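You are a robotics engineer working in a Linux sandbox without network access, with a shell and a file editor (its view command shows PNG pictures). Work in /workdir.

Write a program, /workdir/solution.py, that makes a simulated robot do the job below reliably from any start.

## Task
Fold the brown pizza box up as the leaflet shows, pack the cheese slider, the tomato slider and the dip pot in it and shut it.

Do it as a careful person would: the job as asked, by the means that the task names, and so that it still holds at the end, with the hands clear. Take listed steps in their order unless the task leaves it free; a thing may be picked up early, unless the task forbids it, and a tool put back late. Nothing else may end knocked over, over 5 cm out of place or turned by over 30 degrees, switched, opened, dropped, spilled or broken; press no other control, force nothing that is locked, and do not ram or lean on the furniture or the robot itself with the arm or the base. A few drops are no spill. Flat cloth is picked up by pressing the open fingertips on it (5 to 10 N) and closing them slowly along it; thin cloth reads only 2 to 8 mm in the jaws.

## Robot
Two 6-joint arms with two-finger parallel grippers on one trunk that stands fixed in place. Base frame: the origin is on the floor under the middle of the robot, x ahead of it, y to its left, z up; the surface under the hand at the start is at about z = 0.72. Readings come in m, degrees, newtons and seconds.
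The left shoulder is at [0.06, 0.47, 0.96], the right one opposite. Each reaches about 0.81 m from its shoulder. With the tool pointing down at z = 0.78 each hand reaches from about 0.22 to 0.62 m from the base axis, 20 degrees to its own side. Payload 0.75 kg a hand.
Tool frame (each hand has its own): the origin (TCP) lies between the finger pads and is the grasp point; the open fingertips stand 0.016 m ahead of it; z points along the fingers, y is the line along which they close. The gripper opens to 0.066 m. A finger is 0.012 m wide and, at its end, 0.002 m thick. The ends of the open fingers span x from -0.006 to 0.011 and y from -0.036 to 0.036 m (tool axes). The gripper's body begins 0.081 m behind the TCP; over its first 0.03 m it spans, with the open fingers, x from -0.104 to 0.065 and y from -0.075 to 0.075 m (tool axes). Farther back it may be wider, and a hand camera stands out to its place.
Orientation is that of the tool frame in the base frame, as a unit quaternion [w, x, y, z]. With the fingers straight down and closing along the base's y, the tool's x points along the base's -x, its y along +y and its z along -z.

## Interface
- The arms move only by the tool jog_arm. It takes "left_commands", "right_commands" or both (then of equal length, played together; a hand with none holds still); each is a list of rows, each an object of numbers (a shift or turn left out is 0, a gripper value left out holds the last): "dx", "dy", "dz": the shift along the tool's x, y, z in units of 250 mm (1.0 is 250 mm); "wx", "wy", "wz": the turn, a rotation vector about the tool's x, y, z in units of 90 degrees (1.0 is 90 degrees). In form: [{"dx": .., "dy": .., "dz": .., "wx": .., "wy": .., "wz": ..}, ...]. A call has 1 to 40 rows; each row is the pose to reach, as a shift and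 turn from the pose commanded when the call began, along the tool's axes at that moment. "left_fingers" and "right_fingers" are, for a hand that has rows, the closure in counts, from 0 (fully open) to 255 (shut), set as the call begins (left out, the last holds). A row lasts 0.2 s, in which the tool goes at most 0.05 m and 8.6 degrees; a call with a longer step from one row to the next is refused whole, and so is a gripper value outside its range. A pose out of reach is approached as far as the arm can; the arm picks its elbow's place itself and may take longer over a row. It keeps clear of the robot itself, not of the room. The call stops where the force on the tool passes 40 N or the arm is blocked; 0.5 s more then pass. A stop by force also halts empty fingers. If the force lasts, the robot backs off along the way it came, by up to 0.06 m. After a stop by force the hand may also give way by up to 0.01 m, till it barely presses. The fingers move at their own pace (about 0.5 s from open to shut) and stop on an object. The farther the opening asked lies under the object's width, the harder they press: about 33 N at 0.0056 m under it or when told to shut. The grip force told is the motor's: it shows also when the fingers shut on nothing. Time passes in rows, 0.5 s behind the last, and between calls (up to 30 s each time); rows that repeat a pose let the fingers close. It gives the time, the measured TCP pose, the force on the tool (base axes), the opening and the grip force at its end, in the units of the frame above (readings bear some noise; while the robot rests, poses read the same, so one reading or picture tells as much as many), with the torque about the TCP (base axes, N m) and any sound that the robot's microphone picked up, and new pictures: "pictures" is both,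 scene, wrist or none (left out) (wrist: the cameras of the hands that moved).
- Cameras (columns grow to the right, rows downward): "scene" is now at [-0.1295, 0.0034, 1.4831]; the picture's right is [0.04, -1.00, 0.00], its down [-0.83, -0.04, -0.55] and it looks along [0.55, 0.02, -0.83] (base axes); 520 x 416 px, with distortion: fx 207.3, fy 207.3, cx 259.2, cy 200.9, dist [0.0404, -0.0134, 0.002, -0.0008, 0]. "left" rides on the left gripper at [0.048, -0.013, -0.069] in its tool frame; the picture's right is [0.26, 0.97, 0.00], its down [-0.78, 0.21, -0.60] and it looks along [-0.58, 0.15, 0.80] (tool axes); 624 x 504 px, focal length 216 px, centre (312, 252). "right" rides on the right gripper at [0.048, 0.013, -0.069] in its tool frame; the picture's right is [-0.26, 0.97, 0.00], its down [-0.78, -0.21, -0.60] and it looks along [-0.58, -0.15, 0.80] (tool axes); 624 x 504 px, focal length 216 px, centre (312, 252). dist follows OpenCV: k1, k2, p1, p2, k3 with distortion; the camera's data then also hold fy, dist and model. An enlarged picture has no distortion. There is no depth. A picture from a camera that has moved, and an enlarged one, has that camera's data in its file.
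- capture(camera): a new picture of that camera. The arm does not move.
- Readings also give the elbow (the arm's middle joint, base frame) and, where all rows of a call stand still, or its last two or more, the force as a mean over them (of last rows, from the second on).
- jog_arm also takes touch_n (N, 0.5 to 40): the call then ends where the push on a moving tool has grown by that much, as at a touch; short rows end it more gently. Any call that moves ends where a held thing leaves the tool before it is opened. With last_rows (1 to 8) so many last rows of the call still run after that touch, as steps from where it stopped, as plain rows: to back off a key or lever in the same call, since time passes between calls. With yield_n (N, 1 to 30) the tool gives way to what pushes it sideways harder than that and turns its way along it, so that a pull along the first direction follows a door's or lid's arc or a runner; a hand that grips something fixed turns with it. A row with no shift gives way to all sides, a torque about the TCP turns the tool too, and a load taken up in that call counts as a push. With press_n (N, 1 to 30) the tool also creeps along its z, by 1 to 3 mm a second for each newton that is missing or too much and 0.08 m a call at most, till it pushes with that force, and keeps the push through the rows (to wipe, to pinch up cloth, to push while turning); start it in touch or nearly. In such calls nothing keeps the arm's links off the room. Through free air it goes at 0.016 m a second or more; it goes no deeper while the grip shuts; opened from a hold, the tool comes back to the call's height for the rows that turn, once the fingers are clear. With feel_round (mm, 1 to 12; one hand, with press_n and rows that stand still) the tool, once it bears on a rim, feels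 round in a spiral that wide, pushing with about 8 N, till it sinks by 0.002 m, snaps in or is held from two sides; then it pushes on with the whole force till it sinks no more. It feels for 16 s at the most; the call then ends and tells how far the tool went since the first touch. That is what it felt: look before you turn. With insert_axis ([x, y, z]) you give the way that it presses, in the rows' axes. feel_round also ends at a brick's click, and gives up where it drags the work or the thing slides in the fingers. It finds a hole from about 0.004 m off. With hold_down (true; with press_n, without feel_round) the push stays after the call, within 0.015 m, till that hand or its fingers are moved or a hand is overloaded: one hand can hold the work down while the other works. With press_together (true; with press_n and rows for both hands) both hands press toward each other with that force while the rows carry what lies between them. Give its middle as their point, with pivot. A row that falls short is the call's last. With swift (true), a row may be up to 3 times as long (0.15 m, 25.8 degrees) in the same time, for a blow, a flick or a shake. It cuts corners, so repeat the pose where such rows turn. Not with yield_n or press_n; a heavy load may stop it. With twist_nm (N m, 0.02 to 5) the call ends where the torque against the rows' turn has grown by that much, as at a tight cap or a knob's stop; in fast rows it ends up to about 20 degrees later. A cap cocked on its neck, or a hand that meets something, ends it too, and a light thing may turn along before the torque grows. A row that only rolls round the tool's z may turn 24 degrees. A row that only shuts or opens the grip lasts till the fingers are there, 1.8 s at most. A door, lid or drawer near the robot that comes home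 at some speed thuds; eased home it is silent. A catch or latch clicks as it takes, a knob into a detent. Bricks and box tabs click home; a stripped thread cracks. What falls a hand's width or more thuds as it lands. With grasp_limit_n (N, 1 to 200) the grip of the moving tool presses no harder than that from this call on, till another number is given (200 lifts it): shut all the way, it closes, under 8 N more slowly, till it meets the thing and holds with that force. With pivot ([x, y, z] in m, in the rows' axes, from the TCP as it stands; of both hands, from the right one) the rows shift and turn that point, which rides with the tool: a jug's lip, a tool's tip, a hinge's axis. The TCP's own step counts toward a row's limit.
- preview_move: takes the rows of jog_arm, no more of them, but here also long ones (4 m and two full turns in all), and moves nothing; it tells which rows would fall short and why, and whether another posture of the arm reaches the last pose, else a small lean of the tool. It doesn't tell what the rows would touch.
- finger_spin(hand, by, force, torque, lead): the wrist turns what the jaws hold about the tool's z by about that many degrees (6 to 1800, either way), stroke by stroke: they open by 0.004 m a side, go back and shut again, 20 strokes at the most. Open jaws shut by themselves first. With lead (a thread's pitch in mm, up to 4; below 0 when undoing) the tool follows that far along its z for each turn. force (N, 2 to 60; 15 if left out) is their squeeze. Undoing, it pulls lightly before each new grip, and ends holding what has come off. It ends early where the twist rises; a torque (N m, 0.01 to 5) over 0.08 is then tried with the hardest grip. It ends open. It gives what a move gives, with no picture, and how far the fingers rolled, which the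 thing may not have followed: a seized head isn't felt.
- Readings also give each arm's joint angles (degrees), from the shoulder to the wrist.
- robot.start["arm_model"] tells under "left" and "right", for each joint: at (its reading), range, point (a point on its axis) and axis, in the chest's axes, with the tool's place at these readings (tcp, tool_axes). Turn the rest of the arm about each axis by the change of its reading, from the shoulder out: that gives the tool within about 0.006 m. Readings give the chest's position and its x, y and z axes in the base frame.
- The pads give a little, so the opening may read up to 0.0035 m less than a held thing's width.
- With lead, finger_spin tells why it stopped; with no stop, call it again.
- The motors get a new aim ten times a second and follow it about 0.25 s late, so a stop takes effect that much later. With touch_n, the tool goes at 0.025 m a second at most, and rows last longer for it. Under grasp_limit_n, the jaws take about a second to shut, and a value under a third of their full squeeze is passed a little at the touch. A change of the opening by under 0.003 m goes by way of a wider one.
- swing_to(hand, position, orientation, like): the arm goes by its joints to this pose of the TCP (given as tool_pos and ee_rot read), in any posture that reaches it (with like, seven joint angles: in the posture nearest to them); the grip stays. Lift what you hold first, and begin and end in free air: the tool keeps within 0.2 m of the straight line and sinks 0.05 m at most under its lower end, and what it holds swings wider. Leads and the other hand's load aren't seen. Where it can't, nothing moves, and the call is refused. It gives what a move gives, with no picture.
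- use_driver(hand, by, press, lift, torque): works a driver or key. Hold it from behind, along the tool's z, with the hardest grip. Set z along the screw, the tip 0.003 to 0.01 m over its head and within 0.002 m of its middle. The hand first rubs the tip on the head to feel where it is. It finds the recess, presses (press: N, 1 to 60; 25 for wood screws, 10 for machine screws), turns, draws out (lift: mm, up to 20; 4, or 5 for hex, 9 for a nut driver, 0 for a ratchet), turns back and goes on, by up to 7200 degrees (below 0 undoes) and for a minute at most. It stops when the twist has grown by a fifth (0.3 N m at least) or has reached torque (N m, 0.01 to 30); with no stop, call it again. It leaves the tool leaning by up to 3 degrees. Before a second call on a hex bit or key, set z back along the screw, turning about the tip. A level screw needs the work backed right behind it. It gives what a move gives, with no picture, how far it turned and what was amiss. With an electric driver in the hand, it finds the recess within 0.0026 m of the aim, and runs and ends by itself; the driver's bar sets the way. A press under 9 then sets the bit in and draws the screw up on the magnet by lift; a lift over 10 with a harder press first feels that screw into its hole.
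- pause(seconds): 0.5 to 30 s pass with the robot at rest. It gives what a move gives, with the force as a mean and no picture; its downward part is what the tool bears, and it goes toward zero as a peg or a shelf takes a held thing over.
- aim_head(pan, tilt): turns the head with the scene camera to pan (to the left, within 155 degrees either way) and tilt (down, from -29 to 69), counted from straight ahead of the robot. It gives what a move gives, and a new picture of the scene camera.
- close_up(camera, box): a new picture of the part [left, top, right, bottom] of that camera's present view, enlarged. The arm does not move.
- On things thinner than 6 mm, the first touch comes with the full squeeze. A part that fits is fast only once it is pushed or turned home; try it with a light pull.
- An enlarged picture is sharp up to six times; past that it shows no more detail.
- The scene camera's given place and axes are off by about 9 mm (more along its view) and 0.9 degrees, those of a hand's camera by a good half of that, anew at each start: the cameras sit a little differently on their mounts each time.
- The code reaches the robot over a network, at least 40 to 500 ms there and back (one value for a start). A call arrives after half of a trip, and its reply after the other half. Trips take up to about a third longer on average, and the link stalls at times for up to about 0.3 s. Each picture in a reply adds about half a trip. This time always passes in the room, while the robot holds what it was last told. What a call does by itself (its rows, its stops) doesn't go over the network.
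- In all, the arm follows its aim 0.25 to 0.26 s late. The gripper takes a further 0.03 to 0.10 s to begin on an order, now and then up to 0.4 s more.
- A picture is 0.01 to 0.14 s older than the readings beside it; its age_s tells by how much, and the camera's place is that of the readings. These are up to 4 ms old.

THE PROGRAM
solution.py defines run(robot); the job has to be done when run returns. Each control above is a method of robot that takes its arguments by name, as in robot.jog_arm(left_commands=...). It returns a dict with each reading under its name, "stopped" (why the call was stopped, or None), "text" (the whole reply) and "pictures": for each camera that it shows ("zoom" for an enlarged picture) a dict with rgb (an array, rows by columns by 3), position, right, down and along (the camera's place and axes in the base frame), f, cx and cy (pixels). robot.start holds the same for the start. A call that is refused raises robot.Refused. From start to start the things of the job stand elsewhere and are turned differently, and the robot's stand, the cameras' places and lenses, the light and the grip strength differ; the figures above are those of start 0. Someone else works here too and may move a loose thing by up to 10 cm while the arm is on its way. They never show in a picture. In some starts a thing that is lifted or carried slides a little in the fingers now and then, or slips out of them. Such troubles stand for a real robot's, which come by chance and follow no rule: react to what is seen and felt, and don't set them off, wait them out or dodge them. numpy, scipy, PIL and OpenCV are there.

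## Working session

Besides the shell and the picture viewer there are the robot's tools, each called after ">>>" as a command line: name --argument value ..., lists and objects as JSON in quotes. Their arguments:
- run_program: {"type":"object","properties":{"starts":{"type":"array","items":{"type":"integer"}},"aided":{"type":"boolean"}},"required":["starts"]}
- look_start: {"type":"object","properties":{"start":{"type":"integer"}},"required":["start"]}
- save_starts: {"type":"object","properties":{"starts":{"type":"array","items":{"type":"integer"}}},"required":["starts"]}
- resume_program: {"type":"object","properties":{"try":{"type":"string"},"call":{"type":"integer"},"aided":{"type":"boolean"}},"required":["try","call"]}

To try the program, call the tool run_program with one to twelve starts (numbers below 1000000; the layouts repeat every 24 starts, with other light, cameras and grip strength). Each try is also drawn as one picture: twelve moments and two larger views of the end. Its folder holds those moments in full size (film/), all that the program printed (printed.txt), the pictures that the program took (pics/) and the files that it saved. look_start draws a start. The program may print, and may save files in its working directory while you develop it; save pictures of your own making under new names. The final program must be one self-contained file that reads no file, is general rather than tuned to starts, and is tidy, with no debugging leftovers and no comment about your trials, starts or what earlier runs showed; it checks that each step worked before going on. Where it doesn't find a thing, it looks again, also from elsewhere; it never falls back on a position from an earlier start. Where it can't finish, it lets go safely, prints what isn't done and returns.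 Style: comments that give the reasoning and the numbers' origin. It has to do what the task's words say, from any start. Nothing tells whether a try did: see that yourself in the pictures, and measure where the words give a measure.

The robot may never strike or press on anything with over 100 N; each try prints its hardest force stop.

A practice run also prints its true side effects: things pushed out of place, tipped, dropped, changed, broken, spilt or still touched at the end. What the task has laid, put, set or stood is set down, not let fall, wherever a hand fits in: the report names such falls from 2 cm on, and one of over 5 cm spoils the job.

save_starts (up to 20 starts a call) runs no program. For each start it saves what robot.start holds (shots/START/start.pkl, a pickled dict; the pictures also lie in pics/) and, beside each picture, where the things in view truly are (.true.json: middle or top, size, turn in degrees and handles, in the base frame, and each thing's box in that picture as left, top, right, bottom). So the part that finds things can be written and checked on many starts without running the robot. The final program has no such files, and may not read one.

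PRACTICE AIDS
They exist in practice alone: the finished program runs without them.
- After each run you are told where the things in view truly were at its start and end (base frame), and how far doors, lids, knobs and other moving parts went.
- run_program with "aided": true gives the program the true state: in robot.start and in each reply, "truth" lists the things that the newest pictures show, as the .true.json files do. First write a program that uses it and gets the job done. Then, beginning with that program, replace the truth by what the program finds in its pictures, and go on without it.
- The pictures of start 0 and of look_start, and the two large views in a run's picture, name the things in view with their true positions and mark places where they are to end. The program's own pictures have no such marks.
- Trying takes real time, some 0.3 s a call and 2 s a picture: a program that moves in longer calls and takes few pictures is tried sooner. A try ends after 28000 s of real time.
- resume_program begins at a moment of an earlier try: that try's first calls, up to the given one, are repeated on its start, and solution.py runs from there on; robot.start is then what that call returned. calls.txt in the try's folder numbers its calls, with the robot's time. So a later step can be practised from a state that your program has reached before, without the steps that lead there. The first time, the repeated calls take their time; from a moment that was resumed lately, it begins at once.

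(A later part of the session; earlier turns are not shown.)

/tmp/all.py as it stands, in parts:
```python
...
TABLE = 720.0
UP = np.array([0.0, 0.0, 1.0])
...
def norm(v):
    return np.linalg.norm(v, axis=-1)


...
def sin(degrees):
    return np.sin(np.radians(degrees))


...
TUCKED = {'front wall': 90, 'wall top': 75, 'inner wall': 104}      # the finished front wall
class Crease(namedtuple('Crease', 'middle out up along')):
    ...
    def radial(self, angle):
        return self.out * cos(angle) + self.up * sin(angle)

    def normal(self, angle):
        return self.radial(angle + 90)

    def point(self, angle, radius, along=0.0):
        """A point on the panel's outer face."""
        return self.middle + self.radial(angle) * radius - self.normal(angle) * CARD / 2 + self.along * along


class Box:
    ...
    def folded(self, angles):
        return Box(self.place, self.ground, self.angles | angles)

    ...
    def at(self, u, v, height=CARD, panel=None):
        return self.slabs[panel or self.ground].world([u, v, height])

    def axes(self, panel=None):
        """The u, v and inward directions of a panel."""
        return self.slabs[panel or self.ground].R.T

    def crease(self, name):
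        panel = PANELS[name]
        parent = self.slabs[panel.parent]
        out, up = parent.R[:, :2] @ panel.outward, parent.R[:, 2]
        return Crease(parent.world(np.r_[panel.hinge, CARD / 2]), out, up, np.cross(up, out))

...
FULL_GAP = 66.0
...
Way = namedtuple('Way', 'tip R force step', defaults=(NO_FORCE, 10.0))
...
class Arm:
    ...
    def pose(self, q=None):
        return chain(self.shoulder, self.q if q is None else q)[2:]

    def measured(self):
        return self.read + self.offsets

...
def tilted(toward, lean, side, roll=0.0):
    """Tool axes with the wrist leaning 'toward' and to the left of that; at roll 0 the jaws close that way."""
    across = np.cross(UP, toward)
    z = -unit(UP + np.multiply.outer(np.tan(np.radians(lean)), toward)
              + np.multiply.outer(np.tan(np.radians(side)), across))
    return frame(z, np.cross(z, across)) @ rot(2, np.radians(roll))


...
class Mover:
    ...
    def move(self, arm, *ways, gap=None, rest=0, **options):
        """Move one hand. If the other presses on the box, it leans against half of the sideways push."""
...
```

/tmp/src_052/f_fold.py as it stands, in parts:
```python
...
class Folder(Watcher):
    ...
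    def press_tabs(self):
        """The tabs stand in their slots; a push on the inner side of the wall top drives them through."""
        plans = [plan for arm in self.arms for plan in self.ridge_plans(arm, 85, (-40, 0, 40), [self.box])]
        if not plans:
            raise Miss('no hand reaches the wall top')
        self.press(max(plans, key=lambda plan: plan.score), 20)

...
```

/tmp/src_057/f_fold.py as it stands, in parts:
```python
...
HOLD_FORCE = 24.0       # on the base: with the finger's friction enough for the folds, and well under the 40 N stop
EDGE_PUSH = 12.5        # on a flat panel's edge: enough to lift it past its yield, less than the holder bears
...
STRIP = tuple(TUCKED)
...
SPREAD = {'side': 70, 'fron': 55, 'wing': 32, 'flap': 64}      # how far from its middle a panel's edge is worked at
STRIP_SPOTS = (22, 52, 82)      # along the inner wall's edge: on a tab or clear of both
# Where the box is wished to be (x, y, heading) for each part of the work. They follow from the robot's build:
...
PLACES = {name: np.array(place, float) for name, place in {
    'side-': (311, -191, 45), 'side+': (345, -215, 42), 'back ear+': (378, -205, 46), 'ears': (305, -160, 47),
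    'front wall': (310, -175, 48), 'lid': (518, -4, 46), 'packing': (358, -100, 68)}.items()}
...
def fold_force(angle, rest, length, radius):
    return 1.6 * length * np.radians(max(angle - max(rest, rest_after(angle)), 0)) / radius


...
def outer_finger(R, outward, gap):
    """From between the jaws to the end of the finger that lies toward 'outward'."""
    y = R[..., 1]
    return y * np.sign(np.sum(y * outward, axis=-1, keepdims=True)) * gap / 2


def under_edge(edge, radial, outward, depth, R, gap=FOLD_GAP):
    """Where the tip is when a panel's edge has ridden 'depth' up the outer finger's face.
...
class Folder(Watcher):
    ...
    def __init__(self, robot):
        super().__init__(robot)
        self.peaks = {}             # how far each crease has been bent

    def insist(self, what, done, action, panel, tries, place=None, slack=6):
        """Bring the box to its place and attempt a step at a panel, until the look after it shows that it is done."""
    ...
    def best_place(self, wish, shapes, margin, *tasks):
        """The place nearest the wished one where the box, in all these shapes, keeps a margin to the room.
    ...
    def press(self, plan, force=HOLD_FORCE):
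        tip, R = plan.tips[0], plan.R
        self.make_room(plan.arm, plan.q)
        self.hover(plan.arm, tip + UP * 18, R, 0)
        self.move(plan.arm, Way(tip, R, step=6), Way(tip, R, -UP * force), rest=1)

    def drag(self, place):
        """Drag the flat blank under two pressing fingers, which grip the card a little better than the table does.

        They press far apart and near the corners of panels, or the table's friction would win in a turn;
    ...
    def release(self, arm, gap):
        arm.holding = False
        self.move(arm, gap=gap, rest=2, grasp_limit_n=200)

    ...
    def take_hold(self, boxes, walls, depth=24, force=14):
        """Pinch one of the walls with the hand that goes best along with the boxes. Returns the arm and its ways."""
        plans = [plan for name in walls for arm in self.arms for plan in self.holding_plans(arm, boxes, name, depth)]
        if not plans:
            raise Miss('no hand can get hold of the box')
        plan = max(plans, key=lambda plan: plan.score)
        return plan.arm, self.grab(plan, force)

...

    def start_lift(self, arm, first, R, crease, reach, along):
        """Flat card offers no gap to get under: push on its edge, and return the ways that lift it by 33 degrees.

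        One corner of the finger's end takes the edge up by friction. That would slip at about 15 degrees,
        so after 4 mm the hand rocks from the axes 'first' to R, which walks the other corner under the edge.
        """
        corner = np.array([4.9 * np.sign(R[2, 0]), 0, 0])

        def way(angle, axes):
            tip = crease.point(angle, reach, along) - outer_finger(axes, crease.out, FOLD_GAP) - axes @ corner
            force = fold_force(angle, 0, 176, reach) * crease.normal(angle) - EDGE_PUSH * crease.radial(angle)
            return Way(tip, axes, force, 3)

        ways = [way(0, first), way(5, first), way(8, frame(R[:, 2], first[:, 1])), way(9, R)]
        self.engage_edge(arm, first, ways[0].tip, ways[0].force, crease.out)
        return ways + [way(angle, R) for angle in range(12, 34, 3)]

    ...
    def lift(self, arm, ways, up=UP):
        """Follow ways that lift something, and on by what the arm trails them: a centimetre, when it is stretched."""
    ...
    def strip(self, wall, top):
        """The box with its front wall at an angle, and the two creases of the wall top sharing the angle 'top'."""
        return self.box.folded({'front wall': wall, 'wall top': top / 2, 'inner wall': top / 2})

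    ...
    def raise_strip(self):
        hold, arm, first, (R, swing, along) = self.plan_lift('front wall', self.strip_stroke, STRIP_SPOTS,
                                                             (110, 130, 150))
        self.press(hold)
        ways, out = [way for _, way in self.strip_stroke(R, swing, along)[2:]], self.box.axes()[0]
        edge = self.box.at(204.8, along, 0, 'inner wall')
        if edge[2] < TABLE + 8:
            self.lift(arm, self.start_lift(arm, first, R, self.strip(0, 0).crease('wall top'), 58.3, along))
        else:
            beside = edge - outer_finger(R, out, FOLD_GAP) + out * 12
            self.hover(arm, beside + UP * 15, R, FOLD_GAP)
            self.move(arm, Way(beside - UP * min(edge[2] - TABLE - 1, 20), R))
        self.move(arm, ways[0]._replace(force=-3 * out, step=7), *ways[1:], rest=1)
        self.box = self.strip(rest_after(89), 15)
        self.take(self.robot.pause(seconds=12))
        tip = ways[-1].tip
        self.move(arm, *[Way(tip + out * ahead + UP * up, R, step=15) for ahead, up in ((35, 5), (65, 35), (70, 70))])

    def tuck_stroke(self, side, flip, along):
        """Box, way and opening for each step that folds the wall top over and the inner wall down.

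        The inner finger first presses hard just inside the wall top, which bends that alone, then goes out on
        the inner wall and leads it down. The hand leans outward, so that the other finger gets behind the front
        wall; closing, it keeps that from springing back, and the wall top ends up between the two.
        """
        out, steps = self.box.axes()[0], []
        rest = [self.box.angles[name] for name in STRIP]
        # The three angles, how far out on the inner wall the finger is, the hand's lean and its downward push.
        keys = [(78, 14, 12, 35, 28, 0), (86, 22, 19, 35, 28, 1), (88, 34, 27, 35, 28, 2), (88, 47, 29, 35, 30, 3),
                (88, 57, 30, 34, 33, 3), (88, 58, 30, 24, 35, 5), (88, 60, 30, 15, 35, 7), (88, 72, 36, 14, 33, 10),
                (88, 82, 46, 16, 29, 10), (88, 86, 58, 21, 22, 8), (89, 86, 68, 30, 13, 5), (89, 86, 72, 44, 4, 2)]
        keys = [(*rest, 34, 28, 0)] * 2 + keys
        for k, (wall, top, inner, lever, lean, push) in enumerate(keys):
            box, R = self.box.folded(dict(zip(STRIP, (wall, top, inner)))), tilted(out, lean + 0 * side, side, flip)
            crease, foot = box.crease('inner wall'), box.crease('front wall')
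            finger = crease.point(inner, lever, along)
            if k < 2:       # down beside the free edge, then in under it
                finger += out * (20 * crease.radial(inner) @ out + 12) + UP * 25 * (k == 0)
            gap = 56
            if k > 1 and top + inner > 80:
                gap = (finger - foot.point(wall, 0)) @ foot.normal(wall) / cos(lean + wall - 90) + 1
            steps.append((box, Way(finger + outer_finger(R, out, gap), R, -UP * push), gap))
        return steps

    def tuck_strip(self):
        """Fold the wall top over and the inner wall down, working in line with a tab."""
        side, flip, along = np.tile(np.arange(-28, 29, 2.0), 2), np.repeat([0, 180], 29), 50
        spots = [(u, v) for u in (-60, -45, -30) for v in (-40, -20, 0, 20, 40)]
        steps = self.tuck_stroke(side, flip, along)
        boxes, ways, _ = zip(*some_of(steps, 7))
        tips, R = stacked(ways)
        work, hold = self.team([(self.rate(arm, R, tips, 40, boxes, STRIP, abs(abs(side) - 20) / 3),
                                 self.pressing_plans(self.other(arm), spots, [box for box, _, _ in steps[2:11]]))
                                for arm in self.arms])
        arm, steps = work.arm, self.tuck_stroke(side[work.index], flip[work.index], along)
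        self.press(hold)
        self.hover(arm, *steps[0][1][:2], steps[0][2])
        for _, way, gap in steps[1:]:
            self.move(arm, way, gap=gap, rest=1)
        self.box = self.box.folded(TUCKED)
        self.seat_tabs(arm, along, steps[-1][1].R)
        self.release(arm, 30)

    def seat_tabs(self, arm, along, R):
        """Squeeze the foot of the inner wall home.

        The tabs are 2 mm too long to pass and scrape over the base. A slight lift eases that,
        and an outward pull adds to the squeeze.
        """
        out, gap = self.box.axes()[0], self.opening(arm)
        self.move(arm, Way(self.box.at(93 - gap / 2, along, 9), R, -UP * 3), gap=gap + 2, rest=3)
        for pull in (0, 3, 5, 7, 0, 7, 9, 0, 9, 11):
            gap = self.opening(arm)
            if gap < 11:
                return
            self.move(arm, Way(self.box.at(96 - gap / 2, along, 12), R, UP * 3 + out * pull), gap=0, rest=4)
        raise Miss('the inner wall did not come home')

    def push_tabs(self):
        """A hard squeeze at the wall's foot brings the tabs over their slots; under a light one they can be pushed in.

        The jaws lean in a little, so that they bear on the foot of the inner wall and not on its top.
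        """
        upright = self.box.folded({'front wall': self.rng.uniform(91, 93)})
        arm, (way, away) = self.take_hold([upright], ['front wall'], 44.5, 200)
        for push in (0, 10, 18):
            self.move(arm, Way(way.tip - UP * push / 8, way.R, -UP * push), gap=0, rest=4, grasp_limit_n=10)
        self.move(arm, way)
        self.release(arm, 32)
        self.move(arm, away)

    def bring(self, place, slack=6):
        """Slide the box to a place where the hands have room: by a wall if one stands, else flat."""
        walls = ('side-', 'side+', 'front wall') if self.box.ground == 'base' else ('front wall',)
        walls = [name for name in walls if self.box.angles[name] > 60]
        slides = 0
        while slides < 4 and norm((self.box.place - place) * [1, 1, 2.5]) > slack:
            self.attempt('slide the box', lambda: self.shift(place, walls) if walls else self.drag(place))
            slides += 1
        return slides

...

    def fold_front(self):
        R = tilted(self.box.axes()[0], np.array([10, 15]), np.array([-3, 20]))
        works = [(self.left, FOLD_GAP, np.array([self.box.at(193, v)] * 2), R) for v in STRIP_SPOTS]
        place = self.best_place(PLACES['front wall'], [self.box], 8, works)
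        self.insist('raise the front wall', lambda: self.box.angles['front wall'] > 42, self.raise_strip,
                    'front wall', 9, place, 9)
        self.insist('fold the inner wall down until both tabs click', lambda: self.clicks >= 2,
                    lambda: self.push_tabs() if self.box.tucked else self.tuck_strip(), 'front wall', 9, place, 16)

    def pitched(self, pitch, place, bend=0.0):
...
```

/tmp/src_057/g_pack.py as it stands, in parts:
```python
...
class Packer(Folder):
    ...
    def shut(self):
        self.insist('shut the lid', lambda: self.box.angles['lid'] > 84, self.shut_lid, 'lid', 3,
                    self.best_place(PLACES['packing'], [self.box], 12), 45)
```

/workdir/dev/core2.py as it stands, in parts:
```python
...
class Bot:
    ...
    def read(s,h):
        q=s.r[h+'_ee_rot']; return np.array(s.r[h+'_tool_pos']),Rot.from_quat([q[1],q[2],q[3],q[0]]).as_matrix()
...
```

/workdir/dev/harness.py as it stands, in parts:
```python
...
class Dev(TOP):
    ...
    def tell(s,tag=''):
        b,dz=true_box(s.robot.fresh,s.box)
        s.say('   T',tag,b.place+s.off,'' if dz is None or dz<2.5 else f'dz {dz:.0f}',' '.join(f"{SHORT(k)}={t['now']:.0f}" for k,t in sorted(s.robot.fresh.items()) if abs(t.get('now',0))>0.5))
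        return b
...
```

```bash
cd /workdir; for s in 72 73 75 79 80 98 107 116 118; do echo == $s; awk '/STEP fold the inner/{f=1} /STEP fold the back/{f=0} f' runs/057_start$s/log.txt | grep -E "tip|miss| L |heard|stopped" | cut -c1-130 | tail -n +7 | awk '{print}' | grep -v "ff \[0 0 -[12358]\] .* gap 2[4-9]" ; done 2>&1 | cut -c1-120
```

```text
== 72
296    l tip [85 49 57] err [1 -1 3] ff [0 0 -7] F [-3 -4 5] gap 29.3 grip 2.0
297    l tip [86 49 53] err [2 -1 4] ff [0 0 -10] F [0 -1 9] gap 27.6 grip 3.2
298    l tip [84 49 47] err [0 -1 4] ff [0 0 -10] F [0 -1 10] gap 27.4 grip 2.6
300 | stopped in row 3 (left hand): the held thing left the tool; the commanded pose is now the measured one
301 | stopped in row 1 (left hand): the held thing left the tool; the commanded pose is now the measured one
305    l tip [87 48 15] err [5 -2 3] ff [0 0 3] F [0 -2 -4] gap 9.5 grip 32.4
306    l tip [86 47 18] err [4 -3 6] ff [0 0 3] F [-2 -1 -2] gap 30.4 grip 0.1
312    L [0.76] [317 -169 48] b FW=90 IW=109 S+=90 S-=90 WT=70 | err [-0.2 -1.6  0.4] S+-3 FE+-4
317    r tip [88 2 11] err [0 1 -1] ff [0 0 0] F [-5 -1 3] gap 8.2 grip 32.9
318    r tip [90 2 11] err [3 1 -1] ff [0 0 0] F [-0 -1 2] gap 8.8 grip 12.0
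319    r tip [90 2 11] err [3 1 0] ff [0 0 -10] F [-0 -1 8] gap 8.8 grip 12.0
320 | heard: click, click
320    r tip [90 2 10] err [2 1 -0] ff [0 0 -18] F [1 0 14] gap 8.8 grip 11.6
328    L [0.74] [318 -169 48] b IW=99 WT=80 | err [ 0.1 -1.6  0.2] FE+-6
== 73
272    l tip [84 48 58] err [0 -2 4] ff [0 0 -7] F [-2 -4 4] gap 29.5 grip 2.9
273    l tip [85 48 54] err [1 -2 5] ff [0 0 -10] F [0 -1 10] gap 28.5 grip 4.3
274    l tip [85 48 49] err [1 -2 6] ff [0 0 -10] F [1 2 11] gap 27.0 grip 4.1
275 | stopped in row 3 (left hand): the held thing left the tool; the commanded pose is now the measured one
277 | stopped in row 3 (left hand): the held thing left the tool; the commanded pose is now the measured one
278 | stopped in row 1 (left hand): the held thing left the tool; the commanded pose is now the measured one
279 | stopped in row 1 (left hand): the held thing left the tool; the commanded pose is now the measured one
282    l tip [77 47 17] err [-1 -3 8] ff [0 0 -3] F [2 4 5] gap 31.0 grip 2.0
283    l tip [82 47 17] err [1 -3 5] ff [0 0 3] F [-4 -7 -5] gap 21.4 grip 31.5
284    l tip [83 47 18] err [-2 -3 6] ff [3 -0 3] F [-8 -8 -6] gap 19.5 grip 25.4
285    l tip [88 47 18] err [2 -3 6] ff [5 0 3] F [-8 -2 -6] gap 11.5 grip 25.7
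286    l tip [90 47 18] err [-0 -3 6] ff [7 -0 3] F [-14 -6 -8] gap 9.0 grip 32.2
287    l tip [102 44 18] err [12 -6 6] ff [7 -0 3] F [-12 -6 -6] gap 32.2 grip 4.2
293    L [0.8] [318 -175 48] b FW=90 IW=109 S+=90 S-=90 WT=70 | err [ 0.8 -1.4  0.1] S+-3
298    r tip [90 -1 13] err [2 -1 1] ff [0 0 0] F [-4 1 2] gap 8.1 grip 32.3
299    r tip [90 -1 12] err [2 -1 1] ff [0 0 0] F [-4 -0 1] gap 8.7 grip 11.4
300    r tip [90 -1 12] err [2 -1 2] ff [0 0 -10] F [-3 1 10] gap 8.7 grip 11.3
301 | heard: click, click
301    r tip [90 -1 12] err [2 -2 2] ff [0 0 -18] F [-3 -0 17] gap 8.7 grip 11.3
309    L [0.78] [321 -172 48] b IW=99 WT=80 | err [ 0.7 -1.6 -0.1] S+-4 S-+3
== 75
325    l tip [83 49 56] err [-1 -1 2] ff [0 0 -7] F [-2 -8 3] gap 28.7 grip 3.5
326    l tip [83 49 52] err [-1 -1 3] ff [0 0 -10] F [0 -1 10] gap 28.6 grip 2.8
327 | stopped in row 2 (left hand): the held thing left the tool; the commanded pose is now the measured one
328 | stopped in row 1 (left hand): the held thing left the tool; the commanded pose is now the measured one
329    l tip [84 50 44] err [0 -0 0] ff [0 0 -10] F [-2 -3 7] gap 25.7 grip 6.8
330 | stopped in row 3 (left hand): the held thing left the tool; the commanded pose is now the measured one
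331 | stopped in row 1 (left hand): the held thing left the tool; the commanded pose is now the measured one
332    l tip [84 51 39] err [-0 1 2] ff [0 0 -8] F [-0 2 5] gap 23.5 grip 7.3
335    l tip [78 48 13] err [-1 -2 4] ff [0 0 -3] F [1 2 3] gap 34.2 grip 0.8
336    l tip [87 47 14] err [8 -3 2] ff [0 0 3] F [-0 -3 -4] gap 11.7 grip 28.1
337    l tip [89 48 14] err [-1 -2 2] ff [3 -0 3] F [-10 -12 -8] gap 8.7 grip 29.5
338    l tip [100 44 18] err [10 -6 6] ff [3 -0 3] F [-6 -6 -4] gap 31.3 grip 1.6
344    L [0.79] [320 -172 48] b FE+=90 FE-=90 FW=90 IW=100 S+=90 S-=89 WT=79 | err [-0.2 -0.6  0.1] S+-3
350 | heard: click, click
350    r tip [90 -1 13] err [2 -1 1] ff [0 0 0] F [-4 -1 2] gap 8.3 grip 32.6
351    r tip [92 -1 13] err [4 -1 1] ff [0 0 0] F [-1 -1 1] gap 8.8 grip 11.9
352    r tip [92 -1 13] err [4 -1 2] ff [0 0 -10] F [-1 -0 10] gap 8.8 grip 11.9
353    r tip [92 -1 11] err [4 -1 1] ff [0 0 -18] F [1 -1 12] gap 8.8 grip 11.7
361    L [0.86] [322 -169 47] b  | err [ 0.2 -0.2  0.1] 
== 79
269    l tip [85 49 54] err [1 -1 -0] ff [0 0 -7] F [-1 -9 2] gap 29.3 grip 2.9
270 | stopped in row 2 (left hand): the held thing left the tool; the commanded pose is now the measured one
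271 | stopped in row 1 (left hand): the held thing left the tool; the commanded pose is now the measured one
272    l tip [84 51 46] err [-0 1 -4] ff [0 0 -10] F [-3 -9 5] gap 28.5 grip 2.8
273 | stopped in row 2 (left hand): the held thing left the tool; the commanded pose is now the measured one
274    l tip [83 54 42] err [-1 4 -2] ff [0 0 -10] F [-1 0 6] gap 26.1 grip 2.1
278    l tip [77 51 12] err [-2 1 3] ff [0 0 -3] F [1 5 2] gap 33.5 grip 1.0
279    l tip [81 50 12] err [2 0 -0] ff [0 0 3] F [-2 -5 -8] gap 22.6 grip 18.3
280    l tip [88 49 12] err [3 -1 0] ff [3 0 3] F [-7 -7 -7] gap 10.1 grip 17.4
281    l tip [99 44 15] err [15 -6 3] ff [3 0 3] F [-4 -1 -4] gap 31.6 grip 1.6
287    L [0.78] [316 -199 49] b FW=90 IW=109 S-=90 WT=70 | err [ 0.7 -0.1  0.1] 
292    r tip [92 -12 11] err [5 -2 -1] ff [0 0 0] F [-2 1 2] gap 8.6 grip 22.9
293    r tip [93 -12 11] err [6 -2 -1] ff [0 0 0] F [-0 1 2] gap 9.0 grip 10.3
294    r tip [93 -12 11] err [5 -2 0] ff [0 0 -10] F [1 1 7] gap 9.0 grip 10.7
295    r tip [93 -12 10] err [5 -2 0] ff [0 0 -18] F [5 -0 12] gap 9.0 grip 10.3
296 | heard: click, click
303    L [0.78] [319 -196 48] b IW=100 WT=80 | err [ 1.3 -0.8 -0. ] 
== 80
271    l tip [84 49 58] err [-0 -1 3] ff [0 0 -7] F [-1 -5 4] gap 29.1 grip 1.3
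272    l tip [85 49 53] err [1 -1 4] ff [0 0 -10] F [-0 -1 9] gap 27.9 grip 2.7
273    l tip [85 49 48] err [1 -1 4] ff [0 0 -10] F [0 -1 8] gap 25.4 grip 3.2
274 | stopped in row 3 (left hand): the held thing left the tool; the commanded pose is now the measured one
275    l tip [84 48 44] err [0 -2 7] ff [0 0 -8] F [1 1 10] gap 23.9 grip 4.1
276    l tip [83 48 34] err [1 -2 6] ff [0 0 -5] F [2 4 9] gap 22.9 grip 3.4
279    l tip [88 51 10] err [7 1 -2] ff [0 0 3] F [-1 -5 -10] gap 8.7 grip 30.4
280    l tip [86 49 17] err [5 -1 5] ff [0 0 3] F [-2 -5 -2] gap 30.4 grip 0.0
286    L [0.79] [317 -173 46] b FE+=90 FW=90 IW=109 S-=90 WT=70 | err [ 0.  -0.3  0.1] 
291    r tip [90 2 12] err [3 -0 0] ff [0 0 0] F [-0 0 2] gap 8.4 grip 33.4
292    r tip [90 2 12] err [3 -0 -0] ff [0 0 0] F [-2 -1 2] gap 8.7 grip 11.7
293    r tip [90 2 11] err [2 -0 1] ff [0 0 -10] F [-0 -2 8] gap 8.7 grip 11.9
294 | heard: click, click
294    r tip [90 1 11] err [2 -1 1] ff [0 0 -18] F [1 -1 14] gap 8.7 grip 12.0
302    L [0.81] [317 -172 46] b IW=100 WT=79 | err [-0.1 -0.1  0.2] 
== 98
273    l tip [84 50 55] err [-0 -0 1] ff [0 0 -7] F [-2 -7 4] gap 29.5 grip 3.5
274    l tip [85 50 52] err [0 -0 3] ff [0 0 -10] F [0 -1 10] gap 27.9 grip 4.0
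275    l tip [83 51 43] err [-1 1 -0] ff [0 0 -10] F [-0 -0 6] gap 26.4 grip 2.6
280    l tip [87 49 13] err [6 -1 1] ff [0 0 3] F [-1 -3 -7] gap 9.6 grip 21.0
281    l tip [85 47 16] err [4 -3 4] ff [0 0 3] F [-1 -3 -3] gap 30.7 grip 0.1
287    L [0.79] [315 -174 48] b FE-=90 FW=90 IW=109 S+=90 S-=90 WT=70 | err [ 1.5 -0.5  0. ] S+-4 S-+3
292    r tip [89 -6 11] err [2 -3 -1] ff [0 0 0] F [-2 -1 2] gap 8.4 grip 32.9
293    r tip [89 -6 11] err [2 -3 -1] ff [0 0 0] F [-3 1 1] gap 8.7 grip 11.4
294    r tip [90 -5 10] err [3 -2 -1] ff [0 0 -10] F [1 0 10] gap 8.7 grip 11.6
295 | heard: click, click
295    r tip [90 -6 9] err [2 -3 -0] ff [0 0 -18] F [-1 -0 13] gap 8.7 grip 12.4
303    L [0.68] [315 -172 48] b IW=100 WT=80 | err [ 1.7 -0.2  0. ] S+-3 S-+3
== 107
333    l tip [84 46 60] err [-0 -4 6] ff [0 0 -7] F [-2 -8 4] gap 28.5 grip 1.9
334    l tip [86 46 55] err [1 -4 5] ff [0 0 -10] F [0 -4 8] gap 27.7 grip 2.4
335    l tip [85 48 49] err [1 -2 6] ff [0 0 -10] F [-1 -3 6] gap 25.5 grip 5.7
336 | stopped in row 3 (left hand): the held thing left the tool; the commanded pose is now the measured one
341    l tip [89 50 14] err [6 -0 2] ff [0 0 3] F [-2 -8 -7] gap 8.7 grip 33.1
342    l tip [86 46 21] err [4 -4 9] ff [0 0 3] F [-4 -7 -1] gap 30.8 grip 0.0
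348    L [0.83] [316 -177 44] b FE+=90 FE-=90 FW=90 IW=100 S-=89 WT=80 | err [ 1.6 -1.8  0. ] 
353 | heard: click, click
353    r tip [89 -2 13] err [2 -0 1] ff [0 0 0] F [-6 -1 2] gap 8.4 grip 32.7
354    r tip [90 -1 13] err [2 0 1] ff [0 0 0] F [-2 -1 2] gap 8.7 grip 11.4
355    r tip [90 -1 13] err [3 0 2] ff [0 0 -10] F [0 -0 13] gap 9.1 grip 11.6
356    r tip [90 -1 12] err [3 -0 3] ff [0 0 -18] F [1 -1 14] gap 9.1 grip 11.2
364    L [0.79] [316 -177 45] b  | err [ 2.  -1.8 -0.3] S-+3
== 116
289    l tip [86 46 54] err [2 -4 -0] ff [0 0 -7] F [-1 -8 2] gap 29.6 grip 5.2
290    l tip [86 47 53] err [1 -3 3] ff [0 0 -10] F [2 2 13] gap 28.2 grip 5.3
291    l tip [82 46 52] err [-2 -4 8] ff [0 0 -10] F [2 4 14] gap 27.9 grip 8.8
293 | stopped in row 3 (left hand): the held thing left the tool; the commanded pose is now the measured one
297    l tip [84 46 20] err [3 -4 8] ff [0 0 3] F [-4 -11 -7] gap 19.4 grip 27.3
298    l tip [89 46 20] err [3 -4 8] ff [3 0 3] F [-9 -11 -6] gap 10.9 grip 24.0
299    l tip [100 42 23] err [13 -8 11] ff [3 0 3] F [-4 -5 -4] gap 30.9 grip 1.5
305    L [0.77] [317 -181 45] b FE+=90 FE-=90 FW=90 IW=108 S+=90 S-=90 WT=70 | err [ 0.3 -1.5  0.4] S+-4
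311    r tip [90 -1 11] err [2 0 -1] ff [0 0 0] F [-3 1 2] gap 8.2 grip 33.4
312    r tip [91 -1 11] err [4 0 -1] ff [0 0 0] F [-2 -0 2] gap 8.8 grip 11.7
313    r tip [91 -1 10] err [4 0 -0] ff [0 0 -10] F [-3 0 9] gap 8.8 grip 11.8
314    r tip [91 -1 9] err [4 1 -0] ff [0 0 -18] F [2 -1 13] gap 8.8 grip 11.9
322    L [0.82] [318 -179 45] b IW=103 WT=76 | err [ 0.6 -1.5  0.5] 
327    r tip [89 -0 11] err [1 -2 -0] ff [0 0 0] F [-2 -1 2] gap 8.2 grip 32.9
328    r tip [90 -0 11] err [2 -2 -1] ff [0 0 0] F [-2 -1 2] gap 8.8 grip 11.8
329    r tip [90 -0 11] err [2 -2 0] ff [0 0 -10] F [-1 0 8] gap 8.8 grip 11.4
330    r tip [90 -0 10] err [2 -2 1] ff [0 0 -18] F [3 -0 13] gap 8.8 grip 11.9
338    L [0.88] [319 -179 45] b IW=100 WT=79 | err [ 0.8 -0.9  0.1] 
343    r tip [87 6 11] err [-0 0 -1] ff [0 0 0] F [-5 -1 2] gap 8.2 grip 33.1
344 | heard: click, click
344    r tip [88 7 11] err [-0 0 -1] ff [0 0 0] F [-5 0 2] gap 8.8 grip 12.0
345    r tip [88 7 11] err [0 0 0] ff [0 0 -10] F [0 -0 10] gap 8.8 grip 11.9
346    r tip [88 7 11] err [-0 1 1] ff [0 0 -18] F [2 1 15] gap 8.8 grip 11.3
354    L [0.79] [319 -178 45] b  | err [ 1.2 -1.3  0.1] 
== 118
314 | stopped in row 2 (left hand): the held thing left the tool; the commanded pose is now the measured one
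315    l tip [89 48 55] err [5 -2 1] ff [0 0 -7] F [-2 -7 4] gap 29.3 grip 1.6
316    l tip [89 48 52] err [5 -2 3] ff [0 0 -10] F [2 4 10] gap 28.2 grip 2.6
317    l tip [87 48 48] err [3 -2 5] ff [0 0 -10] F [1 2 12] gap 26.4 grip 3.1
322    l tip [82 49 14] err [0 -1 2] ff [0 0 3] F [-6 -10 -6] gap 20.7 grip 22.0
323    l tip [88 49 14] err [2 -1 2] ff [3 0 3] F [-8 -6 -7] gap 8.8 grip 21.7
324    l tip [99 41 17] err [14 -9 5] ff [3 0 3] F [-5 -3 -4] gap 31.2 grip 1.5
330    L [0.86] [319 -222 52] b FW=90 IW=100 S+=91 S-=91 WT=79 | err [ 0.7 -1.1 -0.1] 
335    r tip [86 -9 11] err [-2 1 -1] ff [0 0 0] F [-4 -0 2] gap 8.6 grip 26.1
336 | heard: click, click
336    r tip [88 -10 11] err [0 1 -1] ff [0 0 0] F [-1 1 1] gap 8.8 grip 11.1
337    r tip [88 -10 11] err [0 1 0] ff [0 0 -10] F [-1 -1 12] gap 8.8 grip 11.5
338    r tip [88 -10 10] err [0 1 1] ff [0 0 -18] F [2 -2 14] gap 8.8 grip 10.9
346    L [0.79] [319 -222 53] b  | err [ 0.7 -0.9 -0.5] 
```

```bash
cd /workdir; grep -n "def bent" -A32 src/e_vision.py; cat dev/mk.py; cat dev/crash.py | head -60
```

```text
231:def bent(box, hinges, angles):
232-    """The two creases of the wall top lie too close to tell apart, so they are taken to bend alike."""
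233-    angles = dict(zip(hinges, angles))
234-    return box.folded(angles | {'inner wall': angles['wall top']} if 'wall top' in angles else angles)
235-
236-
237-def swing_hinges(views, box, ranges):
238-    """The box with the named hinges at those angles of their ranges that the pictures support best."""
239-    tries = [bent(box, ranges, angles) for angles in itertools.product(*ranges.values())]
240-    tries += [box.folded(TUCKED)] * ('wall top' in ranges)
241-    moving = np.flatnonzero(norm(rim_points(tries[0]) - rim_points(tries[-1])) > 4)
242-    moving = moving[::len(moving) // 150 | 1]         # an odd stride takes both faces
243-    return max(tries, key=lambda guess: sum(view.support(guess, moving) for view in views)
244-               - sum(abs(guess.angles[name] - box.angles[name]) for name in ranges) / 20)
245-
246-
247-def find_blank(view):
248-    """The flat blank's place in a scene picture, by sliding its shape over the card-coloured cells; or None."""
249-    cell = 4.0
250-    x, y = np.arange(0, 900, cell), np.arange(-700, 600, cell)
251-    points = np.stack(np.broadcast_arrays(x[:, None], y, TABLE + CARD), -1)
252-    warmth, grey = (sample(image, view.project(points)) for image in (view.warmth, view.grey))
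253-    shown = view.shows(points, 2) & (grey > 60)
254-    warmth -= np.percentile(warmth[shown], 35)          # the bare table sets the light's colour
255-    vote = np.where((warmth > 0.05) & (warmth < 0.24), 1, -1).astype(np.float32) * shown
256-    best = 0, None
257-    for heading in range(0, 360, 3):
258-        shape = np.zeros((201, 201), np.uint8)
259-        for panel in PANELS.values():
260-            corners = np.array(panel.corners) @ rot(2, np.radians(heading))[:2, :2].T / cell + 100
261-            cv2.fillConvexPoly(shape, np.round(corners[:, ::-1]).astype(np.int32), 1)
262-        kernel = 2.0 * shape - cv2.dilate(shape, np.ones((11, 11)))     # card inside, none in a band around
263-        score = cv2.filter2D(vote, -1, kernel, borderType=cv2.BORDER_CONSTANT)
import sys,glob,pickle,base64,re
# mk.py test.py [state.pkl ...]
s=''.join(open(f).read() for f in sorted(glob.glob('/workdir/src/[a-y]_*.py')))
top=re.findall(r'^class (\w+)\((?:Watcher|Folder|Packer|Closer|Mover|Tracker|Finder)\)',s,re.M)[-1]
s+=f'TOP={top}\n'+open('/workdir/dev/harness.py').read()+open(sys.argv[1]).read()
if len(sys.argv)>2:
    stub=pickle.load(open('/workdir/shots/1/start.pkl','rb')); stub.pop('arm_model'); stub['text']=''
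    for p in stub['pictures'].values(): p['rgb']=None
    S=[dict(pickle.load(open(f,'rb')),stub=stub) for f in sys.argv[2:]]
    s+="\nimport base64\nSTATE=pickle.loads(base64.b64decode('%s'))\n"%base64.b64encode(pickle.dumps(S)).decode(); print('resume call',[st['n'] for st in S])
else: s+='\nSTATE=None\n'
open('/workdir/solution.py','w').write(s)
# runs solution.py against an ideal kinematic robot, to catch crashes before a remote run
import sys,os,pickle,copy
src=open('/workdir/solution.py').read(); G={}; exec(compile(src,'/workdir/solution.py','exec'),G); globals().update(G)
os.makedirs('/tmp/dry',exist_ok=True); os.chdir('/tmp/dry')
class Ideal:
    Refused=RuntimeError
    def __init__(s):
        s.start=pickle.load(open('/workdir/shots/%s/start.pkl'%(sys.argv[1] if len(sys.argv)>1 else 1),'rb')); s.start['t']=float(bool(STATE)); s.r=dict(s.start,text='',truth=[]); s.arms={h:Arm(h) for h in('left','right')}; s.pose={}
        for k,h in enumerate(s.arms):
            w,x,y,z=s.r[h+'_ee_rot']; s.put(h,*(STATE[0]['arms'][k]['sent'] if STATE else (np.array(s.r[h+'_tool_pos'])*1000,Rotation.from_quat([x,y,z,w]).as_matrix())))
    def put(s,h,p,R):
        s.pose[h]=p,R; a=s.arms[h]; q=a.solve(p+R@TIP,R)
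        if not np.isfinite(q).all(): print('command out of reach',h); return
        s.r[h+'_tool_pos']=list(p/1000); s.r[h+'_ee_rot']=list(np.roll(Rotation.from_matrix(R).as_quat(),1)); s.r[h+'_joint angles']=list(np.insert(np.degrees(q*a.signs),2,0))
    def jog_arm(s,**k):
        for h in s.arms:
            if h+'_commands' in k:
                c=k[h+'_commands'][-1]; p,R=s.pose[h]; s.put(h,p+R@[c['dx'],c['dy'],c['dz']]*250,R@turn(np.array([c['wx'],c['wy'],c['wz']])*np.pi/2))
            if h+'_fingers' in k: s.r[h+'_finger_gap']=np.interp(k[h+'_fingers'],[0,80,160,255],[.066,.045,.024,.002])
        s.r['t']+=0.9+0.2*max(len(k.get(h+'_commands',[])) for h in s.arms); return dict(s.r)
    def pause(s,seconds): s.r['t']+=seconds; return dict(s.r)
    def aim_head(s,**k): return dict(s.r)
    def capture(s,camera): return dict(s.r)
    def close_up(s,camera,box): return dict(s.r,pictures={'zoom':s.start['pictures']['scene']})
import json,glob
def truths(n):
    T={}
    for f in glob.glob(f'/workdir/shots/{n}/pics/*.true.json'):
        for t in json.load(open(f))['things']: T.setdefault(t['name'],t)
    return T
D=G['Dev']; n0=int(sys.argv[1]) if len(sys.argv)>1 else 1
D.locate=lambda s,views,box,panel,reach:(box.folded({n:a+12*(n[:4]=='wing' and 70<a<86) for n,a in box.angles.items()}),0.9)
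fit0=D.fit; D.fit=lambda s,views,box,*a,**k:(box,s.errors,0.9)
G['find_leaflet']=lambda *a:known_things(truths(n0))['leaflet']; G['slide_box']=lambda v,b,*a:b
def survey(s):
    if 'dip pot' not in s.things: s.things.update(known_things(truths(n0)))
D.survey=survey; D.spot=lambda s,arm,name:s.things[name].t
tabs=D.push_tabs
def push_tabs(s): tabs(s); s.clicks+=2
D.push_tabs=push_tabs
G['Dev'].check_edge=G['Dev'].check_held=lambda *a:None
import builtins; G['run'](Ideal()); print=builtins.print; L=open('log.txt').read().split('\n'); print('\n'.join(l[:200] for l in L[-int(os.environ.get('N',12)):]))
```

```bash
cd /workdir; cat runs/057_start*/log.txt | grep " miss " | sed -E 's/^[0-9]+ miss Trouble on the way to //; s/row [0-9]+/row/; s/\(the read.*//; s/; the comm.*//; s/at [0-9]+ N//' | sort | uniq -c | sort -rn; for f in runs/057_start*/log.txt; do tail -n 1 $f; done
```

```text
      9 fold the side-: the edge slipped off the finger
      5 raise the front wall: the edge slipped off the finger
      4 raise the front wall: stopped in row (right hand): the force on the tool passed its limit  
      4 raise the front wall: stopped in row (left hand): the arm was blocked (hand on something outside)
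      3 fold the wing+: the edge slipped off the finger
      2 slide the box: stopped in row (right hand): the force on the tool passed its limit  
      2 fold the side+: the edge slipped off the finger
      1 slide the box: the jaws shut on nothing
      1 slide the box: the box has been moved
      1 pack the cheese slider: stopped in row (left hand): the held thing left the tool
      1 fold the wing-: the edge slipped off the finger
      1 fold the inner wall down until both tabs click: the box has been moved
      1 fold the inner wall down until both tabs click: stopped in row (left hand): the force on the tool passed its limit  
      1 fold the back ear+: there is no room for both hands
      1 fold the back ear+: stopped in row (right hand): the held thing left the tool
      1 fold the back ear+: stopped in row (right hand): the force on the tool passed its limit  
      1 fold the back ear+: stopped in row (right hand): the arm was blocked (hand on the robot's body)
602 END t=1288 cpu 116
704 END t=1543 cpu 129
618 END t=1554 cpu 123
595 END t=1360 cpu 121
529 END t=1198 cpu 98
619 END t=1472 cpu 125
520 END t=1303 cpu 100
557 END t=1262 cpu 109
553 END t=1053 cpu 94
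427 END t=954 cpu 73
552 END t=1100 cpu 90
528 END t=1221 cpu 99
```

```bash
cd /workdir; python3 - <<'E'
import re
p='src/f_fold.py'; s=open(p).read()
def rep(a,b):
    global s
    assert s.count(a)==1,(s.count(a),a); s=s.replace(a,b)
rep("""STRIP_SPOTS = (22, 52, 82) ""","""CURLED = 48.0                   # bent this far in all at the wall top, the strip is too short for the inner finger
STRIP_SPOTS = (22, 52, 82) """)
rep("""        self.peaks = {}             # how far each crease has been bent
""","""        self.peaks = {}             # how far each crease has been bent
        self.flat = False           # whether the strip was last taken to lie flat
""")
rep("""        self.move(plan.arm, Way(tip, R, step=6), Way(tip, R, -UP * force), rest=1)
""","""        self.move(plan.arm, Way(tip, R, step=6), Way(tip, R, -UP * force), rest=1)
        excess = norm(self.reply[plan.arm.name + '_wrist_force']) - HOLD_FORCE - 2
        if excess > 2:      # it has met the card early; the work's push would take it past the force stop
            self.move(plan.arm, Way(tip, R, -UP * max(force - excess, force / 2)), rest=1)
""")
rep("""    def start_lift(self, arm, first, R, crease, reach, along):""","""    def start_lift(self, arm, first, R, crease, reach, along, last_push=EDGE_PUSH):""")
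rep("""            force = fold_force(angle, 0, 176, reach) * crease.normal(angle) - EDGE_PUSH * crease.radial(angle)
""","""            force = (fold_force(angle, 0, 176, reach) * crease.normal(angle)
                     - np.interp(angle, [12, 28], [EDGE_PUSH, last_push]) * crease.radial(angle))
""")
rep("""        if edge[2] < TABLE + 8:
            self.lift(arm, self.start_lift(arm, first, R, self.strip(0, 0).crease('wall top'), 58.3, along))
""","""        # Pictures hardly tell an edge just off the table from a flat one, so in doubt both ways take turns.
        self.flat = edge[2] < TABLE + (8 if self.flat else 18)
        if self.flat:       # the push eases off, or the soft arm would jump far in once the edge rides up the finger
            self.lift(arm, self.start_lift(arm, first, R, self.strip(0, 0).crease('wall top'), 58.3, along, 7))
""")
rep("""            steps.append((box, Way(finger + outer_finger(R, out, gap), R, -UP * push), gap))
        return steps
""","""            steps.append((box, Way(finger + outer_finger(R, out, gap), R, -UP * push), gap))
        return self.catch_stroke(side, flip, along) + steps[7:] if sum(rest[1:]) > CURLED else steps

    def catch_stroke(self, side, flip, along):
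        \"\"\"The first steps for a strip that has sprung back curled: the outer finger stands the front wall up.\"\"\"
        foot, start, steps = self.box.crease('front wall'), self.box.angles['front wall'], []
        walls = np.r_[start, start, np.linspace(start, 88, 5), 88, 88]
        for k, (wall, gap) in enumerate(zip(walls, [FULL_GAP] * 7 + [57, 48])):
            R = tilted(foot.out, np.interp(wall, [20, 88], [55, 35]) + 0 * side, side, flip)
            tip = under_edge(foot.point(wall, 55, along), foot.radial(wall), foot.out,
                             np.clip(55 * sin(wall) - 4, 0, 12), R, gap)
            way = Way(tip + foot.out * 14 * (k < 2) - R[..., 2] * 25 * (k == 0), R,
                      0.6 * fold_force(wall, start, 196, 43) * foot.normal(wall))
            steps.append((self.box.folded({'front wall': wall}), way, gap))
        return steps
""")
rep("""        side, flip, along = np.tile(np.arange(-28, 29, 2.0), 2), np.repeat([0, 180], 29), 50
""","""        side, flip, along = np.tile(np.arange(-28, 29, 2.0), 2), np.repeat([0, 180], 29), 50
        out = self.box.axes()[0]
""")
rep("""            self.move(arm, way, gap=gap, rest=1)
        self.box = self.box.folded(TUCKED)
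""","""            self.move(arm, way, gap=gap, rest=1)
            if gap < 45 and (arm.pose(arm.measured())[0] - way.tip) @ out > 3:
                arm.q = arm.measured()      # left out there by its friction, the hand would press on the wall itself
                self.move(arm, way._replace(tip=way.tip - out * 2), rest=1)
        self.box = self.box.folded(TUCKED)
""")
rep("""            if gap < 11:
                return
""","""            if gap < 11:
                return self.press_tabs(arm, Way(self.box.at(96 - gap / 2, along, 12), R))
""")
rep("""    def push_tabs(self):
        \"\"\"A hard squeeze at the wall's foot brings the tabs over their slots; under a light one they can be pushed in.

        The jaws lean in a little, so that they bear on the foot of the inner wall and not on its top.
        \"\"\"
        upright = self.box.folded({'front wall': self.rng.uniform(91, 93)})
        arm, (way, away) = self.take_hold([upright], ['front wall'], 44.5, 200)
        for push in (0, 10, 18):
            self.move(arm, Way(way.tip - UP * push / 8, way.R, -UP * push), gap=0, rest=4, grasp_limit_n=10)
        self.move(arm, way)
        self.release(arm, 32)
""","""    def press_tabs(self, arm, way):
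        \"\"\"A hard squeeze has brought the tabs over their slots; under a light one they can be pushed in.\"\"\"
        for push in (0, 10, 18):
            self.move(arm, Way(way.tip - UP * push / 8, way.R, -UP * push), gap=0, rest=4, grasp_limit_n=10)
        self.move(arm, way)

    def push_tabs(self):
        \"\"\"Squeeze again, with the jaws leaning in a little so that they bear on the inner wall's foot, not its top.\"\"\"
        upright = self.box.folded({'front wall': self.rng.uniform(91, 93)})
        arm, (way, away) = self.take_hold([upright], ['front wall'], 44.5, 200)
        self.press_tabs(arm, way)
        self.release(arm, 32)
""")
rep("""        walls = ('side-', 'side+', 'front wall') if self.box.ground == 'base' else ('front wall',)
        walls = [name for name in walls if self.box.angles[name] > 60]
        slides = 0
""","""        if self.box.tucked and self.clicks < 2:     # until the tabs have clicked, the wall may spring open
            return 0
        walls = [name for name in ('side-', 'side+') if self.box.angles[name] > 60 and self.box.ground == 'base']
        walls += ['front wall'] * self.box.tucked
        slides = 0
""")
rep("""    def fold_front(self):
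""","""    def work_front(self):
        wall, top, inner = (self.box.angles[name] for name in STRIP)
        if self.box.tucked:
            self.push_tabs()
        elif wall > 42 or top + inner > CURLED:
            self.tuck_strip()
        else:
            self.raise_strip()

    def fold_front(self):
""")
rep("""        place = self.best_place(PLACES['front wall'], [self.box], 8, works)
        self.insist('raise the front wall', lambda: self.box.angles['front wall'] > 42, self.raise_strip,
                    'front wall', 9, place, 9)
        self.insist('fold the inner wall down until both tabs click', lambda: self.clicks >= 2,
                    lambda: self.push_tabs() if self.box.tucked else self.tuck_strip(), 'front wall', 9, place, 16)
""","""        self.insist('fold the front wall until both tabs click', lambda: self.box.tucked and self.clicks >= 2,
                    self.work_front, 'front wall', 18, self.best_place(PLACES['front wall'], [self.box], 8, works), 10)
""")
open(p,'w').write(s)
p='src/g_pack.py'; s=open(p).read()
rep("""        self.insist('shut the lid', lambda: self.box.angles['lid'] > 84, self.shut_lid, 'lid', 3,
                    self.best_place(PLACES['packing'], [self.box], 12), 45)
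""","""        \"\"\"Shut is when the lid lies level, within what the pictures can tell.\"\"\"
        self.insist('shut the lid', lambda: self.box.angles['back wall'] + self.box.angles['lid'] > 174, self.shut_lid,
                    'lid', 3, self.best_place(PLACES['packing'], [self.box], 12), 45)
""")
open(p,'w').write(s)
E
awk 'length>120{print FILENAME": "FNR}' src/*.py; grep -B12 -A8 "hand on the robot's body" runs/057_start*/log.txt | cut -c1-200 | head -50
```

```text
runs/057_start73/log.txt-106    l tip [33 48 39] err [-2 3 0] ff [0 -3 -5] F [4 21 13] gap 40.9 grip 2.5
runs/057_start73/log.txt-114    L BAD [0.74] [367 -220 41] b BE+=-18 FE+=-18 S+=88 | err [ 1.6 -0.9 -0. ] BE++18
runs/057_start73/log.txt-114 STATE 114 t=245
runs/057_start73/log.txt-114 STEP fold the back ear+
runs/057_start73/log.txt-114 hold 31 right
runs/057_start73/log.txt-120    r tip [-0 97 33] err [1 -2 0] ff [0 0 0] F [-1 0 4] gap 2.2 grip 13.9
runs/057_start73/log.txt-121    r tip [5 81 34] err [0 -1 1] ff [0 0 0] F [-4 -1 1] gap 2.2 grip 13.8
runs/057_start73/log.txt-128    L BAD [0.66] [381 -235 39] b S+=86 | err [ 1.6 -0.2 -0.1] BE++18 BE-+3
runs/057_start73/log.txt-128 team apart 105: r -1 at [-129 102] z [10 -9] | l 13 at [178 68] z [11 -54]
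runs/057_start73/log.txt-132    l tip [179 68 4] err [1 0 -2] ff [0 0 -16] F [-1 -4 10] gap 0.0 grip 24.9
runs/057_start73/log.txt-136 | stopped in row 3 (right hand): the force on the tool passed its limit at 40 N (the readings are from after the stop); the commanded pose is now the measured one
runs/057_start73/log.txt-136 miss Trouble on the way to fold the back ear+: stopped in row 3 (right hand): the force on the tool passed its limit at 40 N (the readings are from after the stop); the co
runs/057_start73/log.txt:137 | stopped in row 2 (right hand): the arm was blocked (hand on the robot's body); the commanded pose is now the measured one
runs/057_start73/log.txt:137 miss Trouble on the way to fold the back ear+: stopped in row 2 (right hand): the arm was blocked (hand on the robot's body); the commanded pose is now the measured one
runs/057_start73/log.txt-142    L [0.77] [385 -235 40] b BE+=-14 S+=82 | err [ 1.  -0.5  0.2] 
runs/057_start73/log.txt-142 team apart 113: r 1 at [-128 115] z [14 -12] | l 15 at [178 82] z [6 -59]
runs/057_start73/log.txt-146    l tip [179 82 2] err [1 -0 -2] ff [0 0 -16] F [0 -3 10] gap 0.0 grip 25.2
runs/057_start73/log.txt-150    r tip [-129 115 40] err [-1 -0 1] ff [0 0 0] F [0 -1 7] gap 2.5 grip 13.7
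runs/057_start73/log.txt-151    r tip [-53 81 44] err [-3 -1 1] ff [0 0 0] F [-7 -2 4] gap 1.9 grip 31.7
runs/057_start73/log.txt-160    L [0.77] [386 -235 40] b BE+=85 S+=88 | err [ 0.5 -0.9 -0.2] BE-+3
runs/057_start73/log.txt-160 STATE 160 t=352
runs/057_start73/log.txt-160 STEP fold the front ear+
```

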